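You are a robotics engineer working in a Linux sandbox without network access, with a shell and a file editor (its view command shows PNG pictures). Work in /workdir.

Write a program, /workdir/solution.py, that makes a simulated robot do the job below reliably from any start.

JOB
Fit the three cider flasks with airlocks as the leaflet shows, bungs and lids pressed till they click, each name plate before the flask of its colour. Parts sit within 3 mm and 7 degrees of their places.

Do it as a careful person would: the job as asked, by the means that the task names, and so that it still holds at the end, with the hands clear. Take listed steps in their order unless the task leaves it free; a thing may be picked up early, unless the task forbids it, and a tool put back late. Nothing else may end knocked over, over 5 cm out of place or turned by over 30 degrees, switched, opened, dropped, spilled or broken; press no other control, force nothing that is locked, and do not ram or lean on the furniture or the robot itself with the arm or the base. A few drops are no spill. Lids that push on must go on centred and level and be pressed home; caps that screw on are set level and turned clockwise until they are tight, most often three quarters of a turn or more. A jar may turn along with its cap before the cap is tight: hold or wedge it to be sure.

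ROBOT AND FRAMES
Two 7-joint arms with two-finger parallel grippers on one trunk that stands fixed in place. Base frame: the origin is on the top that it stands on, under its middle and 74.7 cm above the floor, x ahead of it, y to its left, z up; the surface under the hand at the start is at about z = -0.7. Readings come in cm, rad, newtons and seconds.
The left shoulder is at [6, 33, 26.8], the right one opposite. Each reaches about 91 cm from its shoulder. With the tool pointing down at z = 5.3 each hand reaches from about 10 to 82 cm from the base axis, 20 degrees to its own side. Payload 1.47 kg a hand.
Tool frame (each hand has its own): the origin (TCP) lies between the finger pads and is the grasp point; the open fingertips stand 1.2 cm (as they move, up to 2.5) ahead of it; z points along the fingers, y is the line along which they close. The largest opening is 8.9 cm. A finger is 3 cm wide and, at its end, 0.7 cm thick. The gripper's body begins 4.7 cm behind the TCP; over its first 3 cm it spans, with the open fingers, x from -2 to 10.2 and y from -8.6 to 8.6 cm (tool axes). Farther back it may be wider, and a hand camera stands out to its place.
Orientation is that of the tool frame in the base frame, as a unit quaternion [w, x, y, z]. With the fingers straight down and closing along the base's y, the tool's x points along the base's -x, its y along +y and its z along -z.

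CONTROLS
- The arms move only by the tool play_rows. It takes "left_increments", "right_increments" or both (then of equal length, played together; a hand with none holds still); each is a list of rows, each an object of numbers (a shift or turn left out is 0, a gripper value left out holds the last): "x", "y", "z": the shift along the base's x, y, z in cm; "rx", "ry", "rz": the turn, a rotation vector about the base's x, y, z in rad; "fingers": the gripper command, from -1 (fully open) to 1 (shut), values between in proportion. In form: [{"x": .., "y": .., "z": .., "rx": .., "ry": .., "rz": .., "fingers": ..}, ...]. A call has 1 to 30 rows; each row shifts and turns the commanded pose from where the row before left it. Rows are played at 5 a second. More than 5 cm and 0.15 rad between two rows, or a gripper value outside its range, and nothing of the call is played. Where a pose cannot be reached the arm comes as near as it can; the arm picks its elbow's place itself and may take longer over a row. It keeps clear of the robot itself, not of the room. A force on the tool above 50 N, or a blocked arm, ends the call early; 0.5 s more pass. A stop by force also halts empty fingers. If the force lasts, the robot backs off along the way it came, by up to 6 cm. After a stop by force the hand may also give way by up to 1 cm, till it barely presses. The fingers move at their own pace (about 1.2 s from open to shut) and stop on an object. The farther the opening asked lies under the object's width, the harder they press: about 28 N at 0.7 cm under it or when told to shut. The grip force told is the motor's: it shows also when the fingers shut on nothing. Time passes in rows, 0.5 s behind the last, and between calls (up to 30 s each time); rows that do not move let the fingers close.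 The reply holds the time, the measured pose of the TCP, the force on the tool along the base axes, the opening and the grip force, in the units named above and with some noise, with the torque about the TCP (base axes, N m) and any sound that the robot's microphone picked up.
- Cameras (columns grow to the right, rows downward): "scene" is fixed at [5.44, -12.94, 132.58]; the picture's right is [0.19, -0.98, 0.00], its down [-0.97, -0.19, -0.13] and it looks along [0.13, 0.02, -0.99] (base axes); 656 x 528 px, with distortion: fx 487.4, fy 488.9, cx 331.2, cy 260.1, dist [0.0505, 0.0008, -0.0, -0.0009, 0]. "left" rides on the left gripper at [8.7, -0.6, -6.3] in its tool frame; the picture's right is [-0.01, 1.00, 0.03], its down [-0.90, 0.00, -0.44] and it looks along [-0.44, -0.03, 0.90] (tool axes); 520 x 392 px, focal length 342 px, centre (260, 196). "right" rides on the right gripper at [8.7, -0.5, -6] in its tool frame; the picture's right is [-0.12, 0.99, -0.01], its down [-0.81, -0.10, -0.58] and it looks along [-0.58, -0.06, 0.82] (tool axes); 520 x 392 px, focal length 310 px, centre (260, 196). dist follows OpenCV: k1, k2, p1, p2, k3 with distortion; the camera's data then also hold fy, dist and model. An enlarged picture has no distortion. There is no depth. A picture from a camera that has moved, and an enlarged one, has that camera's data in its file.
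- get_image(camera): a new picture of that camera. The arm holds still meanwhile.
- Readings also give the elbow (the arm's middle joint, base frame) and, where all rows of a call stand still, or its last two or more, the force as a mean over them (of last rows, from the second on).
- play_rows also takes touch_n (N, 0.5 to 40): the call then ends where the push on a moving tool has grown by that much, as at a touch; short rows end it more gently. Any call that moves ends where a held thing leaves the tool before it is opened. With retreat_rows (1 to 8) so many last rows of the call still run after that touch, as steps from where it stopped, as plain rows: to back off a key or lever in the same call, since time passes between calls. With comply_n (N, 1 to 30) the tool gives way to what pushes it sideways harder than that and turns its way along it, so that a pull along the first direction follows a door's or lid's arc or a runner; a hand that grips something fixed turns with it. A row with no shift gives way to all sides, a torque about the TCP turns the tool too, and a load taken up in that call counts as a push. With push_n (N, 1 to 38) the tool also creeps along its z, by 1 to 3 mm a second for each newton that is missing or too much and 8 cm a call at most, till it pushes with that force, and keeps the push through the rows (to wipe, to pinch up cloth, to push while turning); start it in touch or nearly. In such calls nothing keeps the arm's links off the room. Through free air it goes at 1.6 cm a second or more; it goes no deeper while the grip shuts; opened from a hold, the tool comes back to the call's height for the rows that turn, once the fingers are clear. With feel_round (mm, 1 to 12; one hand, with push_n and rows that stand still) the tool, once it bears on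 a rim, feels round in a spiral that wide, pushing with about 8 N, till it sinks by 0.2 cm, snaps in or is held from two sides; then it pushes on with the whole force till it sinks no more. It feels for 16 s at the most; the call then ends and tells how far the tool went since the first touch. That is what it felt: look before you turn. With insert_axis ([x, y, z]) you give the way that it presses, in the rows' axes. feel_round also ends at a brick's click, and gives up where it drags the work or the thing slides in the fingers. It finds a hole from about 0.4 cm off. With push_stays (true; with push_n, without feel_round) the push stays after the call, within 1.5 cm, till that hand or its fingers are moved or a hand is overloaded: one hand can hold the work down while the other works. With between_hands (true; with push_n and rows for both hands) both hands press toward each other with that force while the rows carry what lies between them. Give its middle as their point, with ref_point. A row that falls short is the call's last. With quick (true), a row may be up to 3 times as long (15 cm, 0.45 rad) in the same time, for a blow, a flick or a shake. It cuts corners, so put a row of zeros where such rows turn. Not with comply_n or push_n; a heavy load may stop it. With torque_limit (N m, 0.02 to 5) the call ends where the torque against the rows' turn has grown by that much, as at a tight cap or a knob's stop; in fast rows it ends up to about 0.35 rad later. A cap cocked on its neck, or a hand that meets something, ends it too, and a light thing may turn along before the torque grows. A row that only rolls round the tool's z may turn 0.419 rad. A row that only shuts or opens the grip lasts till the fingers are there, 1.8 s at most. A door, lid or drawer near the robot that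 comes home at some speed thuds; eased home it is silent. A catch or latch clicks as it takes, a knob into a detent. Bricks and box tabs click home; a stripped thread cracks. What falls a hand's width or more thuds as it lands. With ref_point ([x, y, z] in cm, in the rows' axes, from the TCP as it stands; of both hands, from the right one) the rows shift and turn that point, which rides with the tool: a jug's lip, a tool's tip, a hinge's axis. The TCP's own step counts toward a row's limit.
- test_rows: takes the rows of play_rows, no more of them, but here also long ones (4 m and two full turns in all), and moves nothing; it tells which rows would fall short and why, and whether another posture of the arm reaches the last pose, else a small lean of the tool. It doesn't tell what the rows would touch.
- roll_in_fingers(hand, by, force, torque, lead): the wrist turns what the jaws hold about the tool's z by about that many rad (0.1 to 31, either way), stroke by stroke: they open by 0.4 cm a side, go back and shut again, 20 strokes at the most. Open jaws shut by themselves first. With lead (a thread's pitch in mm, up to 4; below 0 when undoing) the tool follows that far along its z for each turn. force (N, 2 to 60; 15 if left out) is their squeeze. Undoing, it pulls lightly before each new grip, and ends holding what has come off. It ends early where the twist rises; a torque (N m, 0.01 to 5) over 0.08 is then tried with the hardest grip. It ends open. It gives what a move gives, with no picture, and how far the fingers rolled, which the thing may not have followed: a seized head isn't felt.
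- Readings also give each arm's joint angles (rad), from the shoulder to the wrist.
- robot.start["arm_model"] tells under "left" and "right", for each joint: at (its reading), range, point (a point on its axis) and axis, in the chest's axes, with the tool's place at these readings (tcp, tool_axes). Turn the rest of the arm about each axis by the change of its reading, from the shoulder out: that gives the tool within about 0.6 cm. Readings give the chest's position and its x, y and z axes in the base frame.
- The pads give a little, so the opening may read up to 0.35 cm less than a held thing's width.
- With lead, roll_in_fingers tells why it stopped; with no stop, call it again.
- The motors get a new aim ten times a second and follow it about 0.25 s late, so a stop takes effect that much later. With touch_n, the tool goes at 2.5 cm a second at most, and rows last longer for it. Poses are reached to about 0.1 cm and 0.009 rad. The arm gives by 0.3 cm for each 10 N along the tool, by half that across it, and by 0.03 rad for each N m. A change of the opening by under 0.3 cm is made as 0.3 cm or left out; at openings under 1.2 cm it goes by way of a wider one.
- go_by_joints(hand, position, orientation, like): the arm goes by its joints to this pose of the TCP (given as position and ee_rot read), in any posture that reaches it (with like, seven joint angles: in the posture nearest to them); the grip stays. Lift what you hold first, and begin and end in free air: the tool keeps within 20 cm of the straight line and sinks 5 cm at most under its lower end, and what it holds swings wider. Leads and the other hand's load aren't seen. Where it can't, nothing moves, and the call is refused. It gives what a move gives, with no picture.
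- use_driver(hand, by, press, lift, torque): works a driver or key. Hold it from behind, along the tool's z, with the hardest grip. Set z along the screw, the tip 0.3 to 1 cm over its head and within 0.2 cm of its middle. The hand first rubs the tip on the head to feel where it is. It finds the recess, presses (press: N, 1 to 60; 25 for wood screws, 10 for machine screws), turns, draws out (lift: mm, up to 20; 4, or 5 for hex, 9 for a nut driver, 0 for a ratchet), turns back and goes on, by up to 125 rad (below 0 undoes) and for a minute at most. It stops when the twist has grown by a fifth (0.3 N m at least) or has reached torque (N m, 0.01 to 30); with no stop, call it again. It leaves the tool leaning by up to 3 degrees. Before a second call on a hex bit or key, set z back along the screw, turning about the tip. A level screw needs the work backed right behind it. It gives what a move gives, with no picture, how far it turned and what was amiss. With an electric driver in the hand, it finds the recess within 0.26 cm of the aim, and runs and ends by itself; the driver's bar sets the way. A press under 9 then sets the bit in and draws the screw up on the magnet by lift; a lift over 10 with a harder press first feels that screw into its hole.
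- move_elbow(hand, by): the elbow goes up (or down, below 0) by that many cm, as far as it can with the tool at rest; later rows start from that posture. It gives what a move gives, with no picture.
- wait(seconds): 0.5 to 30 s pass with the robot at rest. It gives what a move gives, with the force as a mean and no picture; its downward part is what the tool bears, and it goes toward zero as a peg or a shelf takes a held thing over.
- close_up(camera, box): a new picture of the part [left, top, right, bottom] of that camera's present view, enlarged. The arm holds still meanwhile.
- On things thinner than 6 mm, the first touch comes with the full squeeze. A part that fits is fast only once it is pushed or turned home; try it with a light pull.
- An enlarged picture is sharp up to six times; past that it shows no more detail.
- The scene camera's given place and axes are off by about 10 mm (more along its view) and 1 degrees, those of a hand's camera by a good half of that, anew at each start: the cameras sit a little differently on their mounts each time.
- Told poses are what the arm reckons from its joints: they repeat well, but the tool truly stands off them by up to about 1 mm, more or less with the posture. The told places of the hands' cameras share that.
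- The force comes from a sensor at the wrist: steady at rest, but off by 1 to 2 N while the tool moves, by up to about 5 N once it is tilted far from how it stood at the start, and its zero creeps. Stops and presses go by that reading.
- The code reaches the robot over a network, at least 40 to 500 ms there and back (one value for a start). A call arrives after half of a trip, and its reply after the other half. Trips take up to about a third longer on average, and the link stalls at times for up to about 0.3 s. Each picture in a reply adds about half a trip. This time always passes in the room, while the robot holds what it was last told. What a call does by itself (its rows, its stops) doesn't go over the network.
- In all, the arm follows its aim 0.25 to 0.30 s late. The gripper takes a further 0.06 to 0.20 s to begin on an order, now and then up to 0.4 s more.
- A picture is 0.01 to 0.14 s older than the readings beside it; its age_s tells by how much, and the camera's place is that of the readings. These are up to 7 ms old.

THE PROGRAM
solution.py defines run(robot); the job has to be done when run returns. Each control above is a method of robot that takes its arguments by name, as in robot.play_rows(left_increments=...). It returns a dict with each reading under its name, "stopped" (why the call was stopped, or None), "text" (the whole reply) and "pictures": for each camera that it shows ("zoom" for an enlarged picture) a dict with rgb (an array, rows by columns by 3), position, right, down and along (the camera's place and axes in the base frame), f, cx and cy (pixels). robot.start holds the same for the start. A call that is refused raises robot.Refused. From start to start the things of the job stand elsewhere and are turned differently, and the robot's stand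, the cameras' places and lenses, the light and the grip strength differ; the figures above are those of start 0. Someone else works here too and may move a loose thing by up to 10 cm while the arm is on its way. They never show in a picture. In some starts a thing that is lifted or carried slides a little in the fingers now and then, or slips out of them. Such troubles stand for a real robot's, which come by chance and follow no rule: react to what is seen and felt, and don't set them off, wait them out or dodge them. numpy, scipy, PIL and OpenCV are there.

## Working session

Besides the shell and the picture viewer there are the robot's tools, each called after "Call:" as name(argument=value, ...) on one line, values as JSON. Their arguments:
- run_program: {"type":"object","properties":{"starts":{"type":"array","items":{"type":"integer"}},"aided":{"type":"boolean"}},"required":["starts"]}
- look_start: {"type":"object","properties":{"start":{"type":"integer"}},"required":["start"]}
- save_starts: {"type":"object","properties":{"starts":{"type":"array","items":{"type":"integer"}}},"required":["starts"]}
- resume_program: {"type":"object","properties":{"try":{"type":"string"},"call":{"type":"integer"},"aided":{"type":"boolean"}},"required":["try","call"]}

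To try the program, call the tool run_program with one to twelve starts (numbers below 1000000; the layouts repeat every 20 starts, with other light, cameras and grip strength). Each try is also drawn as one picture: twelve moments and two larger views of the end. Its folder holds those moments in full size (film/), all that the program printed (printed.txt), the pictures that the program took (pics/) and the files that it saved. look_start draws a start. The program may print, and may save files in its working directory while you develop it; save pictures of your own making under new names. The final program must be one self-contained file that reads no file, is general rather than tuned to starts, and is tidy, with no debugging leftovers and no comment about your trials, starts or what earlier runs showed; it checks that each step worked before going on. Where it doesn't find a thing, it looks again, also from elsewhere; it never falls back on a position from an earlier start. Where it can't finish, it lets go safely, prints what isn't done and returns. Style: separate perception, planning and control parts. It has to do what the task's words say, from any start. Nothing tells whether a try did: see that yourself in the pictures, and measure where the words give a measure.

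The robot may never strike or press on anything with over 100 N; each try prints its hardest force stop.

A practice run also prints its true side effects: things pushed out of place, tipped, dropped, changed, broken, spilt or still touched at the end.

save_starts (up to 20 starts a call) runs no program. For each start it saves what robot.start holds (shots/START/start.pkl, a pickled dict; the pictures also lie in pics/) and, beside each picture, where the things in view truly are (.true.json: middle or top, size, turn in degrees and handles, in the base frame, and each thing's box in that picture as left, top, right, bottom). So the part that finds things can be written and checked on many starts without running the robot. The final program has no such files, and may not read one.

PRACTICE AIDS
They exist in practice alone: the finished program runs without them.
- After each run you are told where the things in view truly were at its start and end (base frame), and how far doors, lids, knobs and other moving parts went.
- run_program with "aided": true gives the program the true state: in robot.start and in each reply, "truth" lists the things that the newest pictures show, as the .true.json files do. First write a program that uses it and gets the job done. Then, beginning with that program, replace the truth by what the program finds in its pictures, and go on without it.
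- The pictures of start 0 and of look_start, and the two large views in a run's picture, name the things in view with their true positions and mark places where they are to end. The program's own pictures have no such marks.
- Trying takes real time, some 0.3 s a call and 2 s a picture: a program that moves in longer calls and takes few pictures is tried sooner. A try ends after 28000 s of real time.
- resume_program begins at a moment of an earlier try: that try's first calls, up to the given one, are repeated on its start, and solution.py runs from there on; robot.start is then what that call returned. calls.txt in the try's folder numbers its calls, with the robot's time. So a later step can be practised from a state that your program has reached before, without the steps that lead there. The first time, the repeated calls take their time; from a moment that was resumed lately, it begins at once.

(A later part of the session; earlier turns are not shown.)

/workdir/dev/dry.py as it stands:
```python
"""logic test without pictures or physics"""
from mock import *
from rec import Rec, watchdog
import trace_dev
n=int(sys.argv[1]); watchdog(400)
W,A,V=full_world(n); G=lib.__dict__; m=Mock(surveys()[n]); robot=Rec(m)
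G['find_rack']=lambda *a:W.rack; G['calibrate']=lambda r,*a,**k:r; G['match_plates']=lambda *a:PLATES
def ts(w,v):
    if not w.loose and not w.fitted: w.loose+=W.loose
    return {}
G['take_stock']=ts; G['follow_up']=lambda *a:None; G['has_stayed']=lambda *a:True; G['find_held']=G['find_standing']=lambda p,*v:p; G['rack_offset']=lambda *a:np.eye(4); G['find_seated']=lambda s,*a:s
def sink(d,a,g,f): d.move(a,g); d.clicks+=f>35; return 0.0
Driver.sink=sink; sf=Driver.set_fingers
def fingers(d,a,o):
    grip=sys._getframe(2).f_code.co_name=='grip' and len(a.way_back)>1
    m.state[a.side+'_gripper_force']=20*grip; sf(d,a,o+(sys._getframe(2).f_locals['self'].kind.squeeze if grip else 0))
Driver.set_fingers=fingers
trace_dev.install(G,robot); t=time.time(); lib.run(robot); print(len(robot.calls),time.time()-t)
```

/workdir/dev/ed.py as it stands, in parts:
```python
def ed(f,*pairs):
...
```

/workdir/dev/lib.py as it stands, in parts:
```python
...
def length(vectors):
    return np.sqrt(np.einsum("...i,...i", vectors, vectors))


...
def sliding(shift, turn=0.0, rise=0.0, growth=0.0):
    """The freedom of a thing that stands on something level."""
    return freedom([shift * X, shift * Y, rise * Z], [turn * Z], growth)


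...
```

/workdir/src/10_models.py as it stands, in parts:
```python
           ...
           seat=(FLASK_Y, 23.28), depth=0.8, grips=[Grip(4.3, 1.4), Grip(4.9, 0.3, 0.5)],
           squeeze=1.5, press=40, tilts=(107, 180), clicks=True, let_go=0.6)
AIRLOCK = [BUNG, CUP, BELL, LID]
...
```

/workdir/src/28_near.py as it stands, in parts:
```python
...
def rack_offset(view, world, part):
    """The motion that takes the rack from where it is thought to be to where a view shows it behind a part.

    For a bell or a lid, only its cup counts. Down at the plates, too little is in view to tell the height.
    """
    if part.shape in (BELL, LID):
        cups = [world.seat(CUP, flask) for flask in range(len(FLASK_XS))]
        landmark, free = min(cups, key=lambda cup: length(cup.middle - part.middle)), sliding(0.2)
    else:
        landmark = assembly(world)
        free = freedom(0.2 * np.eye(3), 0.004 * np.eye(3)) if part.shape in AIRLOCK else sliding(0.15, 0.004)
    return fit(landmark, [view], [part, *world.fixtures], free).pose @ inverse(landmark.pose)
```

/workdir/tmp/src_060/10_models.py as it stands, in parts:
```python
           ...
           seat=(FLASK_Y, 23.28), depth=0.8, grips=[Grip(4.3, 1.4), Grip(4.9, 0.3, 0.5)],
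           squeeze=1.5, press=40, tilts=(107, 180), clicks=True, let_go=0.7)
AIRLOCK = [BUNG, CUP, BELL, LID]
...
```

```bash
cd /workdir/dev; cat > e.py <<'EOF'
from ed import ed
ed('10_models.py', 'clicks=True, let_go=0.6)', 'clicks=True, let_go=0.7)')
ed('28_near.py', 'key=lambda cup: length(cup.middle - part.middle)), sliding(0.2)', 'key=lambda cup: length(cup.middle - part.middle)), sliding(0.2, rise=0.05)')
EOF
python e.py; cd ..; python dev/build.py dev/x_dev.py; awk 'length>120' src/*.py; cat src/40_control.py
```

```text
2625 lines
# ======================================================================================
# Control: the arms and their cameras
# ======================================================================================

TOUCH = 4.0  # the least force that is told from the sensor's noise
LEAST_STIFFNESS = 10.0  # of an outstretched arm, in N for each cm
TOOL_STEP = 0.1  # the least by which the tool moves along an axis


class Setback(Exception):
    """A step did not work out; what comes next depends on what is then seen."""


class Refusal(Setback):
    """The robot has not begun a move."""


class Driver:
    """Moves one arm at a time, and keeps the other one out of its way."""

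    def __init__(self, robot, world):
        self.robot, self.world = robot, world
        self.arms = [Arm(side, robot.start) for side in ("left", "right")]
        self.clicks = 0

    def other(self, arm):
        return self.arms[arm is self.arms[0]]

    def space(self, arm, opening, **details):
        return working_space(self.world, self.arms, arm, opening, **details)

    def call(self, control, **arguments):
        """Runs a control that moves, and takes in its readings."""
        try:
            reply = getattr(self.robot, control)(**arguments)
        except self.robot.Refused as refusal:
            raise Refusal(f"{control} was refused: {refusal}") from refusal
        self.clicks += any(sound in str(reply.get("heard")) for sound in ("snap", "click"))
        for arm in self.arms:
            arm.read(reply)
        for arm in self.arms:
            if arm.load and not arm.is_gripping:  # the grip also slackens for a moment when a part slides
                arm.read(self.robot.wait(seconds=1.0))
            if arm.load and not arm.is_gripping:
                lost, arm.load = replace(arm.load, pose=arm.tool @ arm.load.pose), None
                self.world.lose(lost)
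                raise Setback(f"the {lost.shape.name} has left the fingers")
        return reply

    def look(self, arm):
        picture = self.robot.get_image(camera=arm.side)["pictures"][arm.side]
        other = self.other(arm)
        return View(picture, arm, np.vstack([MAST, arm.link_spheres(arm.posture), other.spheres(other.posture)]))

    def play(self, arm, rows, **options):
        for first in range(0, len(rows), 30):
            reply = self.call("play_rows", **{f"{arm.side}_increments": rows[first:first + 30]}, **options)
            if reply["stopped"]:
                break
        return reply

    def set_fingers(self, arm, opening):
        self.play(arm, [{"fingers": float(np.clip(1 - 2 * opening / FULL_OPENING, -1, 1))}] * 2)

    def trace(self, arm, poses, **options):
        """Takes the tool along a row of poses, from the first one. Returns whether nothing stopped it."""
        steps = [np.concatenate(difference(*pair)).tolist() for pair in itertools.pairwise(poses)]
        rows = [dict(zip(("x", "y", "z", "rx", "ry", "rz"), step)) for step in steps]
        return not self.play(arm, rows, **options)["stopped"]

    def move(self, arm, goal, stride=3.0, **options):
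        """The same straight to a pose."""
        return self.trace(arm, [arm.tool, *straight_line(arm.tool, goal, stride)], **options)

    def ease(self, arm, goal):
        """The same slowly, and no farther than to a touch."""
        return self.move(arm, goal, 0.4, touch_n=TOUCH)

    def centre(self, arm, goal):
        """Nudges the tool about a pose until the held part stands right on its place, and stays there.

        The tool follows its aim in steps, which each end a little differently. The first nudges find out where
        these are taken. The aim is left half way between two, or the tool would step aside as the fingers open.
        """
        aim, lags, was_there = np.zeros(3), [], False
        for count in range(26):
            lags.append(arm.tool[:3, 3] - aim)
            error = carried(goal, arm.load.middle) - carried(arm.tool, arm.load.middle)
            is_there = count > 1 and length(error[:2]) < 0.02 + 0.0025 * count and abs(error[2]) < TOOL_STEP
            is_held_up = length(aim) > 4 * TOOL_STEP
            if (is_there and was_there) or is_held_up:
                break
            if count <= 1:
                nudge = np.copysign(TOOL_STEP / 3, error)
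            elif is_there:
                nudge = lags[-1] - (np.min(lags, axis=0) + np.max(lags, axis=0)) / 2
            else:
                nudge = 0.5 * error + 0.4 * TOOL_STEP * (-1) ** (count // 2) * Z
            aim, was_there = aim + nudge, is_there
            self.play(arm, [dict(zip("xyz", nudge.tolist()))])

    def arrive(self, arm, goal, gently=False, play=0.25):
        """Takes the tool through free air to a pose, and makes sure that it gets there."""
        for _ in range(3):
            unhindered = self.move(arm, goal, 0.5, touch_n=TOUCH) if gently else self.move(arm, goal)
            shift, turn = difference(arm.tool, goal)
            if length(shift) < play and length(turn) < 0.12 * play:
                return
            if not unhindered:
                break
        raise Setback(f"the {arm.side} hand is held up {length(shift):.1f} cm from its aim")

    def reach(self, arm, goal, gently=False):
        """The same on the way down to a part or a place, noting the way back."""
        arm.way_back.append(arm.tool)
        self.arrive(arm, goal, gently)

    def back_out(self, arm, keep=0):
        """Retraces the way by which the hand has come down, but for its first so many legs."""
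        for goal in arm.way_back[keep:][::-1]:
            self.arrive(arm, goal, play=0.8)
            arm.way_back.pop()

    def sink(self, arm, goal, force):
        """Goes straight down past the level of a pose until a force is met. Returns how far above it the tool ends.

        If the force is not met, what the arm has not followed of the move is taken back.
        """
        aim = at_level(arm.tool, goal[2, 3] - 0.4 - force / LEAST_STIFFNESS)
        if self.move(arm, aim, 0.25, touch_n=force):
            self.play(arm, [{"z": (arm.tool[2, 3] - aim[2, 3]).item() / 3}] * 3)
        return arm.tool[2, 3] - goal[2, 3]

    def swing(self, arm, posture):
        """Makes one joint motion. If it is refused, the tool is led along its track, provided the joints follow."""
        arm.trail.append(arm.posture)
        sweep = np.linspace(arm.posture, posture, 2 + int(np.abs(posture - arm.posture).sum() / 0.05))
        track = arm.tool_at(sweep)
        x, y, z, w = Rotation.from_matrix(track[-1, :3, :3]).as_quat().tolist()
        try:
            unhindered = not self.call("go_by_joints", hand=arm.side, position=track[-1, :3, 3].tolist(),
                                       orientation=[w, x, y, z], like=posture.tolist())["stopped"]
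        except Refusal:
            followed = arm.follow(arm.posture, track)
            if followed is None or length(followed - sweep).max() > 0.3:
                raise
            unhindered = self.trace(arm, track) and length(arm.posture - posture) < 0.6
        if not unhindered:
            raise Setback(f"the {arm.side} arm is held up on its way")

    def travel(self, arm, posture):
        """Takes an arm to a posture by its joints, at cruise level. If a leg is refused, it goes another way."""
        def is_untried(route):
            legs = itertools.pairwise([arm.posture, *route])
            return all(length(np.hstack(leg) - tried) > 0.5 for leg in legs for tried in refused)

        self.back_out(arm)
        other, refused = self.other(arm), []
        space = Space(self.world, arm, other.spheres(other.posture), arm.opening, arm.load)
        routes = (next(filter(is_untried, space.routes(arm.posture, posture, arm.trail)), None) for _ in range(6))
        for route in filter(None, routes):
            try:
                for stop in route:
                    self.swing(arm, stop)
                return
            except Refusal:
                refused.append(np.hstack([arm.posture, stop]))
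        arm.unreached.append(posture)
        raise Setback(f"the {arm.side} arm has no free way")

    def park(self, arm):
        if arm.way_back or np.abs(arm.posture - arm.parking).max() > 0.3:
            self.travel(arm, arm.parking)

    def withdraw(self):
        for arm in self.arms:
            with suppress(Setback):
                self.park(arm)

    def bring(self, arm, posture):
        self.park(self.other(arm))
        self.travel(arm, posture)

    def enter(self, visit):
        self.bring(visit.arm, visit.entry_posture)
        self.reach(visit.arm, visit.look)


# ======================================================================================
# Control: looking round
# ======================================================================================

# Whence the rack is looked at: the bearing in its frame, the angle from the vertical, and the picture's top.
RACK_SIGHTS = np.radians([(0, 35, 90), (90, 40, 90), (180, 35, 90), (-90, 15, 0)])
MOST_LOOKS = 16  # in one search


class Scout:
    """Takes the pictures from which the world is known."""

    def __init__(self, driver):
        self.driver, self.world, self.arms = driver, driver.world, driver.arms
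        self.losses_searched = 0

    def viewpoints(self, arms, *view):
        """Arms and postures for a view. Those come last that take the arm a long way round from its parking."""
        remote = []
        for arm in arms:
            space = self.driver.space(arm, arm.opening)
            for posture in space.viewpoints(*view)[:9:8]:
                if space.is_roundabout(arm.parking, posture):
                    remote.append((arm, posture))
                else:
                    yield arm, posture
        yield from remote

    def look_at(self, target, direction, distance, upward=np.zeros(3), arms=None):
        """A list with a view of a target by the handiest arm; it is empty if no arm can take one."""
        arms = arms or sorted(self.arms, key=lambda arm: abs(length((target - arm.shoulder)[:2]) - 35))
        for arm, posture in self.viewpoints(arms, target, direction, distance, upward):
            with suppress(Setback):
                self.driver.bring(arm, posture)
                return [self.driver.look(arm)]
        return []

    def locate_rack(self):
        """Looks out from high up until the rack is found. Returns the views."""
        headings, views = {arm: min(arm.heading, 25) for arm in self.arms}, []
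        for turn, pitch in ((0, -12), (35, -12), (0, -30), (0, 10), (70, -12)):
            for arm in sorted(self.arms, key=lambda arm: -arm.tool[2, 3]):
                with suppress(Setback):
                    self.driver.bring(arm, lookout(arm, headings[arm] + turn, pitch))
                    arm.parking = arm.parking if turn else arm.posture
                    views.append(self.driver.look(arm))
            self.world.rack = views and find_rack(views, self.arms, self.world.fixtures)
            if self.world.rack:
                return views
        raise Setback("the rack is not to be seen")

    def study_rack(self, views, swerve):
        """Adds views from all round the rack, and calibrates the cameras on it."""
        rack = self.world.rack
        for arm in sorted(self.arms, key=lambda arm: -length(arm.shoulder - rack.middle)):
            for bearing, slant, top in RACK_SIGHTS:
                direction = np.cos(slant) * Z + np.sin(slant) * level_direction(bearing + swerve)
                direction, upward = np.array([direction, level_direction(top)]) @ rack.pose[:3, :3].T
                views += self.look_at(rack.middle, direction, 46, upward, [arm])
        self.world.rack = calibrate(rack, views, self.world.screens())
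        balance_colours(views)

    def feel_bench(self, views):
        """Finds the height of the bench by touch, and makes the cameras agree with it."""
        driver, world, opening, height = self.driver, self.world, 2.0, 1.2
        for visit in itertools.islice(bench_visits(world, self.arms, opening, height), 3):
            with suppress(Setback):
                driver.set_fingers(visit.arm, opening)
                driver.enter(visit)
                driver.reach(visit.arm, visit.goal, gently=True)
                error = driver.sink(visit.arm, shifted(-height * Z) @ visit.goal, 1.5 * TOUCH)
                driver.back_out(visit.arm)
                if abs(error) < 0.7:
                    for thing in [world.rack, *world.loose]:
                        thing.pose = shifted(error * Z) @ thing.pose
                    world.rack = calibrate(world.rack, views, world.screens(), rise=0.0)
                    for part in world.parts(*KINDS):
                        part.scale = world.rack.scale
                    return

    def survey(self):
        """Finds the rack and all that lies about. Returns the kind of name plate for each flask."""
        world = self.world
        world.fixtures = [Thing(ARM_FOOT, shifted(arm.shoulder * (1, 1, 0))) for arm in self.arms]
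        world.fixtures.append(Thing(MAST_FOOT, np.eye(4)))
        views = self.locate_rack()
        world.fixtures.append(Thing(WALL, world.rack.pose))
        for arm in self.arms:
            arm.parking = parking(world, arm)
        for swerve in (0.0, 0.6, -0.6):
            self.study_rack(views, swerve)
            if plates := match_plates(views, world):
                self.search(list(views), FURNITURE)
                self.feel_bench(views)
                return plates
        raise Setback("the colours of the flasks can't be told apart")

    def search(self, views, furniture=()):
        """Looks over the bench until all parts, and any furniture asked for, are found or no place is left.

        It begins with two looks at each place where something has lately gone missing.
        """
        def looks_at(place, radius=6):
            return sum(length(place - spot) < radius for spot in tried)

        world, known, tried = self.world, list(self.world.loose), []
        losses, self.losses_searched = world.losses[self.losses_searched:], len(world.losses)
        for count in range(MOST_LOOKS + 1):
            targets = [loss for loss in losses if looks_at(loss, 12) < 2]
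            if not targets or count == MOST_LOOKS:
                doubtful = take_stock(world, views) if views else []
                world.admit([thing for thing in doubtful if thing.shape in KINDS and looks_at(thing.middle) > 2])
                wants_parts = any(map(world.missing, KINDS))
                unsure = [thing.middle for thing in doubtful
                          if world.missing(thing.shape) and looks_at(thing.middle) <= 2 * (thing.shape in KINDS)]
                unseen = least_seen(views, world, 2.5 if wants_parts else 1.0, tried, losses)
                targets = unsure + unseen if count % 3 < 2 else unseen + unsure
                if count == MOST_LOOKS or not (targets and any(map(world.missing, [*KINDS, *furniture]))):
< truncated lines 308-322 >
...) > 1)))
            plate.pose = name_upright(seen, views, self.world).pose


# ======================================================================================
# Control: moving the parts
# ======================================================================================

SEATING_PLAY = 0.35  # how far above its place a part may seem to stop and still be in it
SEEN_PLAY = 0.27  # and how far from it it may seem to the camera
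SEEN_TILT = 0.12
HELD_PRESS = 28.0  # with more than this, a part slides in the fingers
BEFORE_SLOT = 0.8  # how far in front of its slot a plate is stood to be gripped anew


class Fitter:
    """Carries out one transfer."""

    def __init__(self, driver, transfer):
        self.driver, self.world, self.transfer = driver, driver.world, transfer
        self.arm, self.kind, self.width = transfer.pick.arm, transfer.part.shape, transfer.grasp.width
        self.origin = transfer.pick

    def part_at(self, visit):
        """The part as it stands when the hand is at the goal of a visit."""
        return replace(self.transfer.part, pose=visit.goal @ inverse(self.transfer.grasp.pose))

    def has_room(self, visit, play):
        space = self.driver.space(self.arm, (self.width, self.width + play), ignore=[self.transfer.part])
        return space.hand_room(np.array([visit.above, visit.goal])).min() > -HAND_MARGIN

    def look_at_part(self, expected):
        """Returns the part's pose as it is seen now, provided that it is near the expected one."""
        part = self.transfer.part
        follow_up(self.world, self.driver.look(self.arm), part)
        seen = replace(part, pose=nearest_spin(part, expected))
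        is_gone = part not in self.world.loose or length(seen.corners - expected.corners).max() > 1.2
        if is_gone or seen.pose[:3, 2] @ expected.pose[:3, 2] < 0.97:
            raise Setback(f"the {self.kind.name} does not lie as it was seen")
        return seen.pose

    def take(self):
        """Comes down on the part, with a last look just before the fingers pass it, and grips it."""
        driver, arm, part = self.driver, self.arm, self.transfer.part
        driver.back_out(arm)
        driver.set_fingers(arm, self.width + PICK_PLAY)
        driver.enter(self.origin)
        planned = self.part_at(self.origin)
        pose = self.look_at_part(planned)
        self.origin = self.origin.moved(pose @ inverse(planned.pose))
        if not self.has_room(self.origin, PICK_PLAY):
            raise Setback(f"the fingers have no room beside the {self.kind.name}")
        poses = np.array(straight_line(self.origin.look, self.origin.above, 0.5))
        driver.reach(arm, poses[part.distance(carried(poses, fingertip(arm.opening) * Z)) > 0.8][-1], gently=True)
        if not has_stayed(part, driver.look(arm), self.world):
            self.world.lose(part)
            raise Setback(f"the {self.kind.name} has been moved")
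        driver.arrive(arm, self.origin.above, gently=True)
        driver.reach(arm, self.origin.goal, gently=True)
        self.world.loose.remove(part)
        self.grip(replace(part, pose=pose))

    def grip(self, part):
        """Closes the fingers on a part, which centres it between them."""
        driver, arm = self.driver, self.arm
        driver.set_fingers(arm, self.width - self.kind.squeeze)
        if not (arm.is_gripping and -0.8 < arm.opening - self.width < 0.45):
            self.world.lose(part)
            driver.set_fingers(arm, self.width + PICK_PLAY)
            raise Setback(f"the fingers have not closed on the {self.kind.name}")
        in_hand = inverse(arm.tool) @ part.pose
        arm.load = replace(part, pose=shifted(-replace(part, pose=in_hand).middle * Y) @ in_hand)

    def corrected(self, planned, view, held, at_rack):
        """A visit, corrected by where a view shows the held part and, if it goes there, the rack."""
        self.arm.load = replace(held, pose=inverse(view.tool) @ held.pose)
        offset = rack_offset(view, self.world, held) if at_rack else np.eye(4)
        goal = offset @ self.part_at(planned).pose @ inverse(self.arm.load.pose)
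        visit = planned.moved(goal @ inverse(planned.goal))
        visit.above = shifted(planned.above[:3, 3] - planned.goal[:3, 3]) @ goal
        if at_rack and not self.has_room(visit, PLACE_PLAY):
            raise Setback(f"the {self.kind.name} sits too far askew in the fingers")
        return visit

    def line_up(self, planned, at_rack):
        """Brings the held part over its place, as the camera sees both. Returns the corrected visit."""
        driver, arm = self.driver, self.arm
        driver.reach(arm, planned.above, gently=not at_rack)
        for _ in range(3):
            view = driver.look(arm)
            held = find_held(replace(arm.load, pose=view.tool @ arm.load.pose), view)
            visit = self.corrected(planned, view, held, at_rack)
            shift, turn = difference(arm.tool, visit.above)
            driver.move(arm, visit.above, 1.0)
            if length(shift) < 0.4 and length(turn) < 0.05:
                break
        return visit

    def square_up(self, planned):
        """Stands a plate that is held by its faces on the board and grips it anew. Returns the corrected visit.

        The camera sees it edge-on, and can't tell how it has swung on the way.
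        """
        driver, arm, seat = self.driver, self.arm, self.transfer.seat
        stand = planned.moved(shifted(self.kind.depth * seat.scale * Z - BEFORE_SLOT * seat.pose[:3, 1]))
        driver.reach(arm, stand.above)
        arm.way_back.append(arm.tool)
        driver.sink(arm, stand.goal, TOUCH)
        self.let_go()
        driver.move(arm, stand.goal, 1.0)
        self.grip(self.part_at(stand))
        view = driver.look(arm)
        return self.corrected(planned, view, find_standing(self.part_at(stand), view, self.world), at_rack=True)

    def let_go(self):
        self.arm.load = None
        self.driver.set_fingers(self.arm, max(self.width, self.arm.opening) + PLACE_PLAY)

    def set_down(self, planned):
        """Rests the part on the bench, or in the place from which it was taken."""
        driver, arm = self.driver, self.arm
        driver.enter(planned)
        visit = self.line_up(planned, at_rack=False)
        arm.way_back.append(arm.tool)
        for _ in range(3):
            if driver.sink(arm, visit.goal, TOUCH) < SEATING_PLAY:
                break
        self.let_go()
        self.world.loose.append(self.part_at(planned))

    def lower(self, goal):
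        """Lowers the held part, harder if it catches on a rim. Returns how far above its place it stops."""
        driver, arm = self.driver, self.arm
        driver.ease(arm, shifted((self.kind.depth + 0.4) * Z) @ goal)
        height = driver.sink(arm, goal, TOUCH)
        return height if height < SEATING_PLAY else driver.sink(arm, goal, 2 * TOUCH)

    def feel_in(self, goal):
        """Feels round with a held part that bears on a rim. Returns whether it has gone in, and not off the side."""
        arm, kind = self.arm, self.kind
        self.driver.play(arm, [{}] * 10, push_n=min(kind.press + 2, HELD_PRESS), feel_round=5, insert_axis=[0, 0, -1])
        shift, _ = difference(goal, arm.tool)
        return -1 < shift[2] < max(SEATING_PLAY, 0.4 * kind.depth) and length(shift[:2]) < 0.7

    def insert(self, planned):
        """Puts the held part into its place, feeling round for it if need be. Returns whether it is in."""
        driver, arm, kind = self.driver, self.arm, self.kind
        goal = self.line_up(planned, at_rack=True).goal
        arm.way_back.append(arm.tool)
        if kind.let_go:
            if is_clear := driver.ease(arm, goal):
                driver.centre(arm, goal)
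            return is_clear
        height = self.lower(goal)
        return height < SEATING_PLAY or (height < kind.depth + SEATING_PLAY and self.feel_in(goal))

    def insert_edge_on(self, planned):
        """The same for a plate that is held by its faces, which is tried at several places over its slot.

        If it stops half way in, it has swung in the fingers.
        """
        driver, arm, seat = self.driver, self.arm, self.transfer.seat
        visit, depth = self.square_up(planned), self.kind.depth * seat.scale
        for shift in (0.0, 0.3, -0.3, 0.6, -0.6, 0.0):
            goal = shifted(shift * seat.pose[:3, 0]) @ visit.goal
            over = shifted((depth + 0.7) * Z) @ goal
            driver.move(arm, at_level(arm.tool, over[2, 3]))
            arm.way_back[-1] = shifted(Z) @ over
            driver.move(arm, over, 0.5)
            height = self.lower(goal)
            if height < depth - 0.25:
                return height < SEATING_PLAY
        return height < depth + SEATING_PLAY and self.feel_in(goal)

    def press_home(self):
        """Presses on the part's closed top with the fingertips."""
        driver, arm, part = self.driver, self.arm, self.transfer.seat
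        opening, tool = 1.5, arm.tool
        corner = -PAD_WIDTH / 2 * np.clip(tool[2, 0] / 0.2, -1, 1)
        tip = carried(tool, (corner, 0, fingertip(opening)))
        tip[2] = Thing(finger_shape(opening), tool).corners[:, 2].min()
        touching = shifted(part.to_world(self.kind.height * Z) - tip) @ tool
        driver.arrive(arm, at_level(tool, touching[2, 3] + 1.2))
        arm.way_back[2:] = [arm.tool]
        driver.set_fingers(arm, opening)
        if arm.is_gripping:
            self.let_go()
            raise Setback(f"the {self.kind.name} stands too high to be pressed")
        driver.arrive(arm, shifted(1.2 * Z) @ touching)
        arm.way_back.append(arm.tool)
        driver.sink(arm, touching, self.kind.press)

    def check_seated(self):
        """Looks whether the part is in its seat; if not, it counts as loose or lost again."""
        seat = self.transfer.seat
        self.driver.back_out(self.arm, keep=1)
        found = find_seated(seat, self.driver.look(self.arm), self.world)
        if not found:
            self.world.lose(seat)
            raise Setback(f"the {self.kind.name} is not where it was left")
        is_off = length(found.middle - seat.middle) > SEEN_PLAY
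        if self.kind.clicks or is_off or found.pose[2, 2] < np.cos(SEEN_TILT):
            self.world.loose.append(found)
            raise Setback(f"the {self.kind.name} is not home")

    def seat(self):
        """Puts the part into its seat, and makes sure that it is home: by its click if it has one."""
        def has_clicked():
            return self.kind.clicks and driver.clicks > clicks

        driver, arm, place = self.driver, self.arm, self.transfer.place
        driver.enter(place)
        clicks = driver.clicks
        insert = self.insert_edge_on if self.width < EDGE_ON_WIDTH else self.insert
        for _ in range(3):
            driver.back_out(arm, keep=1)
            if insert(place) or has_clicked():
                break
        else:
            raise Setback(f"the {self.kind.name} does not go into its place")
        if not (self.kind.let_go or has_clicked()):
            driver.sink(arm, arm.tool, min(self.kind.press, HELD_PRESS))
        self.let_go()
        if self.kind.clicks and not has_clicked():
            with suppress(Setback):
                self.press_home()
        if not has_clicked():
            self.check_seated()


# ======================================================================================
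# Control: the job
# ======================================================================================

FLASK_ORDER = (1, 0, 2)  # the middle flask is the hardest to get at once the others are fitted
ATTEMPTS = 6


class Job:
    """Works through the leaflet's steps."""

    def __init__(self, robot):
        self.world = World()
        self.driver = Driver(robot, self.world)
        self.scout = Scout(self.driver)

    def plan(self, kind, flask):
        """The next transfer towards filling a seat, or None.

        Parts that can't be got at may have been mistaken, as may a rest next to them; they are looked for anew.
        """
        world = self.world
        for _ in range(2):
            if len(world.losses) > self.scout.losses_searched or not world.parts(kind):
                self.scout.search([])
            transfer, parts = next_transfer(world, self.driver.arms, world.seat(kind, flask)), world.parts(kind)
            if transfer or not parts:
                return transfer
            for thing in world.parts(kind, REST):
                if any(thing.distance(part.corners).min() < 6 for part in parts):
                    world.lose(thing)
        return None

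    def attempt(self, transfer, flask):
        fitter = Fitter(self.driver, transfer)
        try:
            fitter.take()
            if transfer.seat:
                fitter.seat()
                self.world.fitted[fitter.kind, flask] = transfer.seat
                fitter.arm.shunned, fitter.arm.unreached = [], []
            else:
                fitter.set_down(transfer.place)
            self.driver.back_out(fitter.arm)
        except Setback as setback:
            print(f"Setback: {setback}.")
            fitter.arm.shunned.append(fitter.arm.posture)
            self.recover(fitter)

    def recover(self, fitter):
        """Puts back what is still held, and lifts the hand clear."""
        for _ in range(3):
            with suppress(Setback):
                if fitter.arm.load:
                    fitter.set_down(fitter.origin)
                self.driver.back_out(fitter.arm)
                return
        raise Setback(f"the {fitter.arm.side} hand can't be got clear")

    def fill(self, kind, flask):
        for _ in range(ATTEMPTS):
            if (kind, flask) in self.world.fitted or not (transfer := self.plan(kind, flask)):
                break
            self.attempt(transfer, flask)

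    def work(self):
        """Goes round the flasks twice in each step, as a seat may be easier to fill once other parts are gone."""
        plates = self.scout.survey()
        for flask in 2 * FLASK_ORDER:
            self.fill(plates[flask], flask)
        for step, kind in enumerate(AIRLOCK):
            for flask in 2 * FLASK_ORDER:
                if step == 0 or (AIRLOCK[step - 1], flask) in self.world.fitted:
                    self.fill(kind, flask)

    def report(self):
        undone = []
        for flask, where in enumerate(("left", "middle", "right")):
            for name, kinds in [("name plate", PLATES)] + [(kind.name, [kind]) for kind in AIRLOCK]:
                if not any((kind, flask) in self.world.fitted for kind in kinds):
                    undone.append(f"the {name} of the {where} flask")
        print("Not done: " + ", ".join(undone) + "." if undone else "All three flasks are fitted.")


def run(robot):
    job = Job(robot)
    try:
        job.work()
    except Setback as setback:
        print(f"Giving up: {setback}.")
    job.driver.withdraw()
    job.report()
```

```bash
cd /workdir/tmp; (timeout 500 python ../dev/dry.py 4 2>&1 | tail -15); cat ../dev/x_dev.py
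```

```text
 428    0 next_transfer ======== right lid@[ 54.8  -25.3    0.78]/0 w4.3 tilt 0->0 seat True 
 429    0 set_fingers 5.65 -> 5.65 0 
 432    0 follow_up lid@[ 54.8  -25.3    0.78]/0 share 0.00 like 0.00 losses 0 
 434    0 has_stayed True 
 437    0 set_fingers 2.85 -> 4.35 20 
 444    0 find_held moved [0. 0. 0.] 0.0deg 
 444    0 rack_offset [0. 0. 0.] 
 449    0 centre [-0.  0.  0.] 
 449    0 insert True clicks 5 
 450    0 set_fingers 5.05 -> 5.05 0 
 452    0 set_fingers 1.50 -> 1.50 0 
 454    0 sink 40 -> 0.00 side [-0.02  0.01] clicks 6 
 454    0 press_home None clicks 6 
All three flasks are fitted.
459 13.346564531326294
_run = run
def run(robot):
    import sys; sys.path.insert(0,'/workdir/dev')
    from rec import Rec, watchdog
    import trace_dev
    watchdog(2700); out=sys.stdout; sys.stdout=open('trace.txt','w')
    try:
        robot=Rec(robot); trace_dev.install(globals(),robot)
        try: _run(robot)
        finally: robot.save()
    finally:
        sys.stdout.close(); sys.stdout=out
        print(''.join(l for l in open('trace.txt') if l[0].isalpha()),end='')
```

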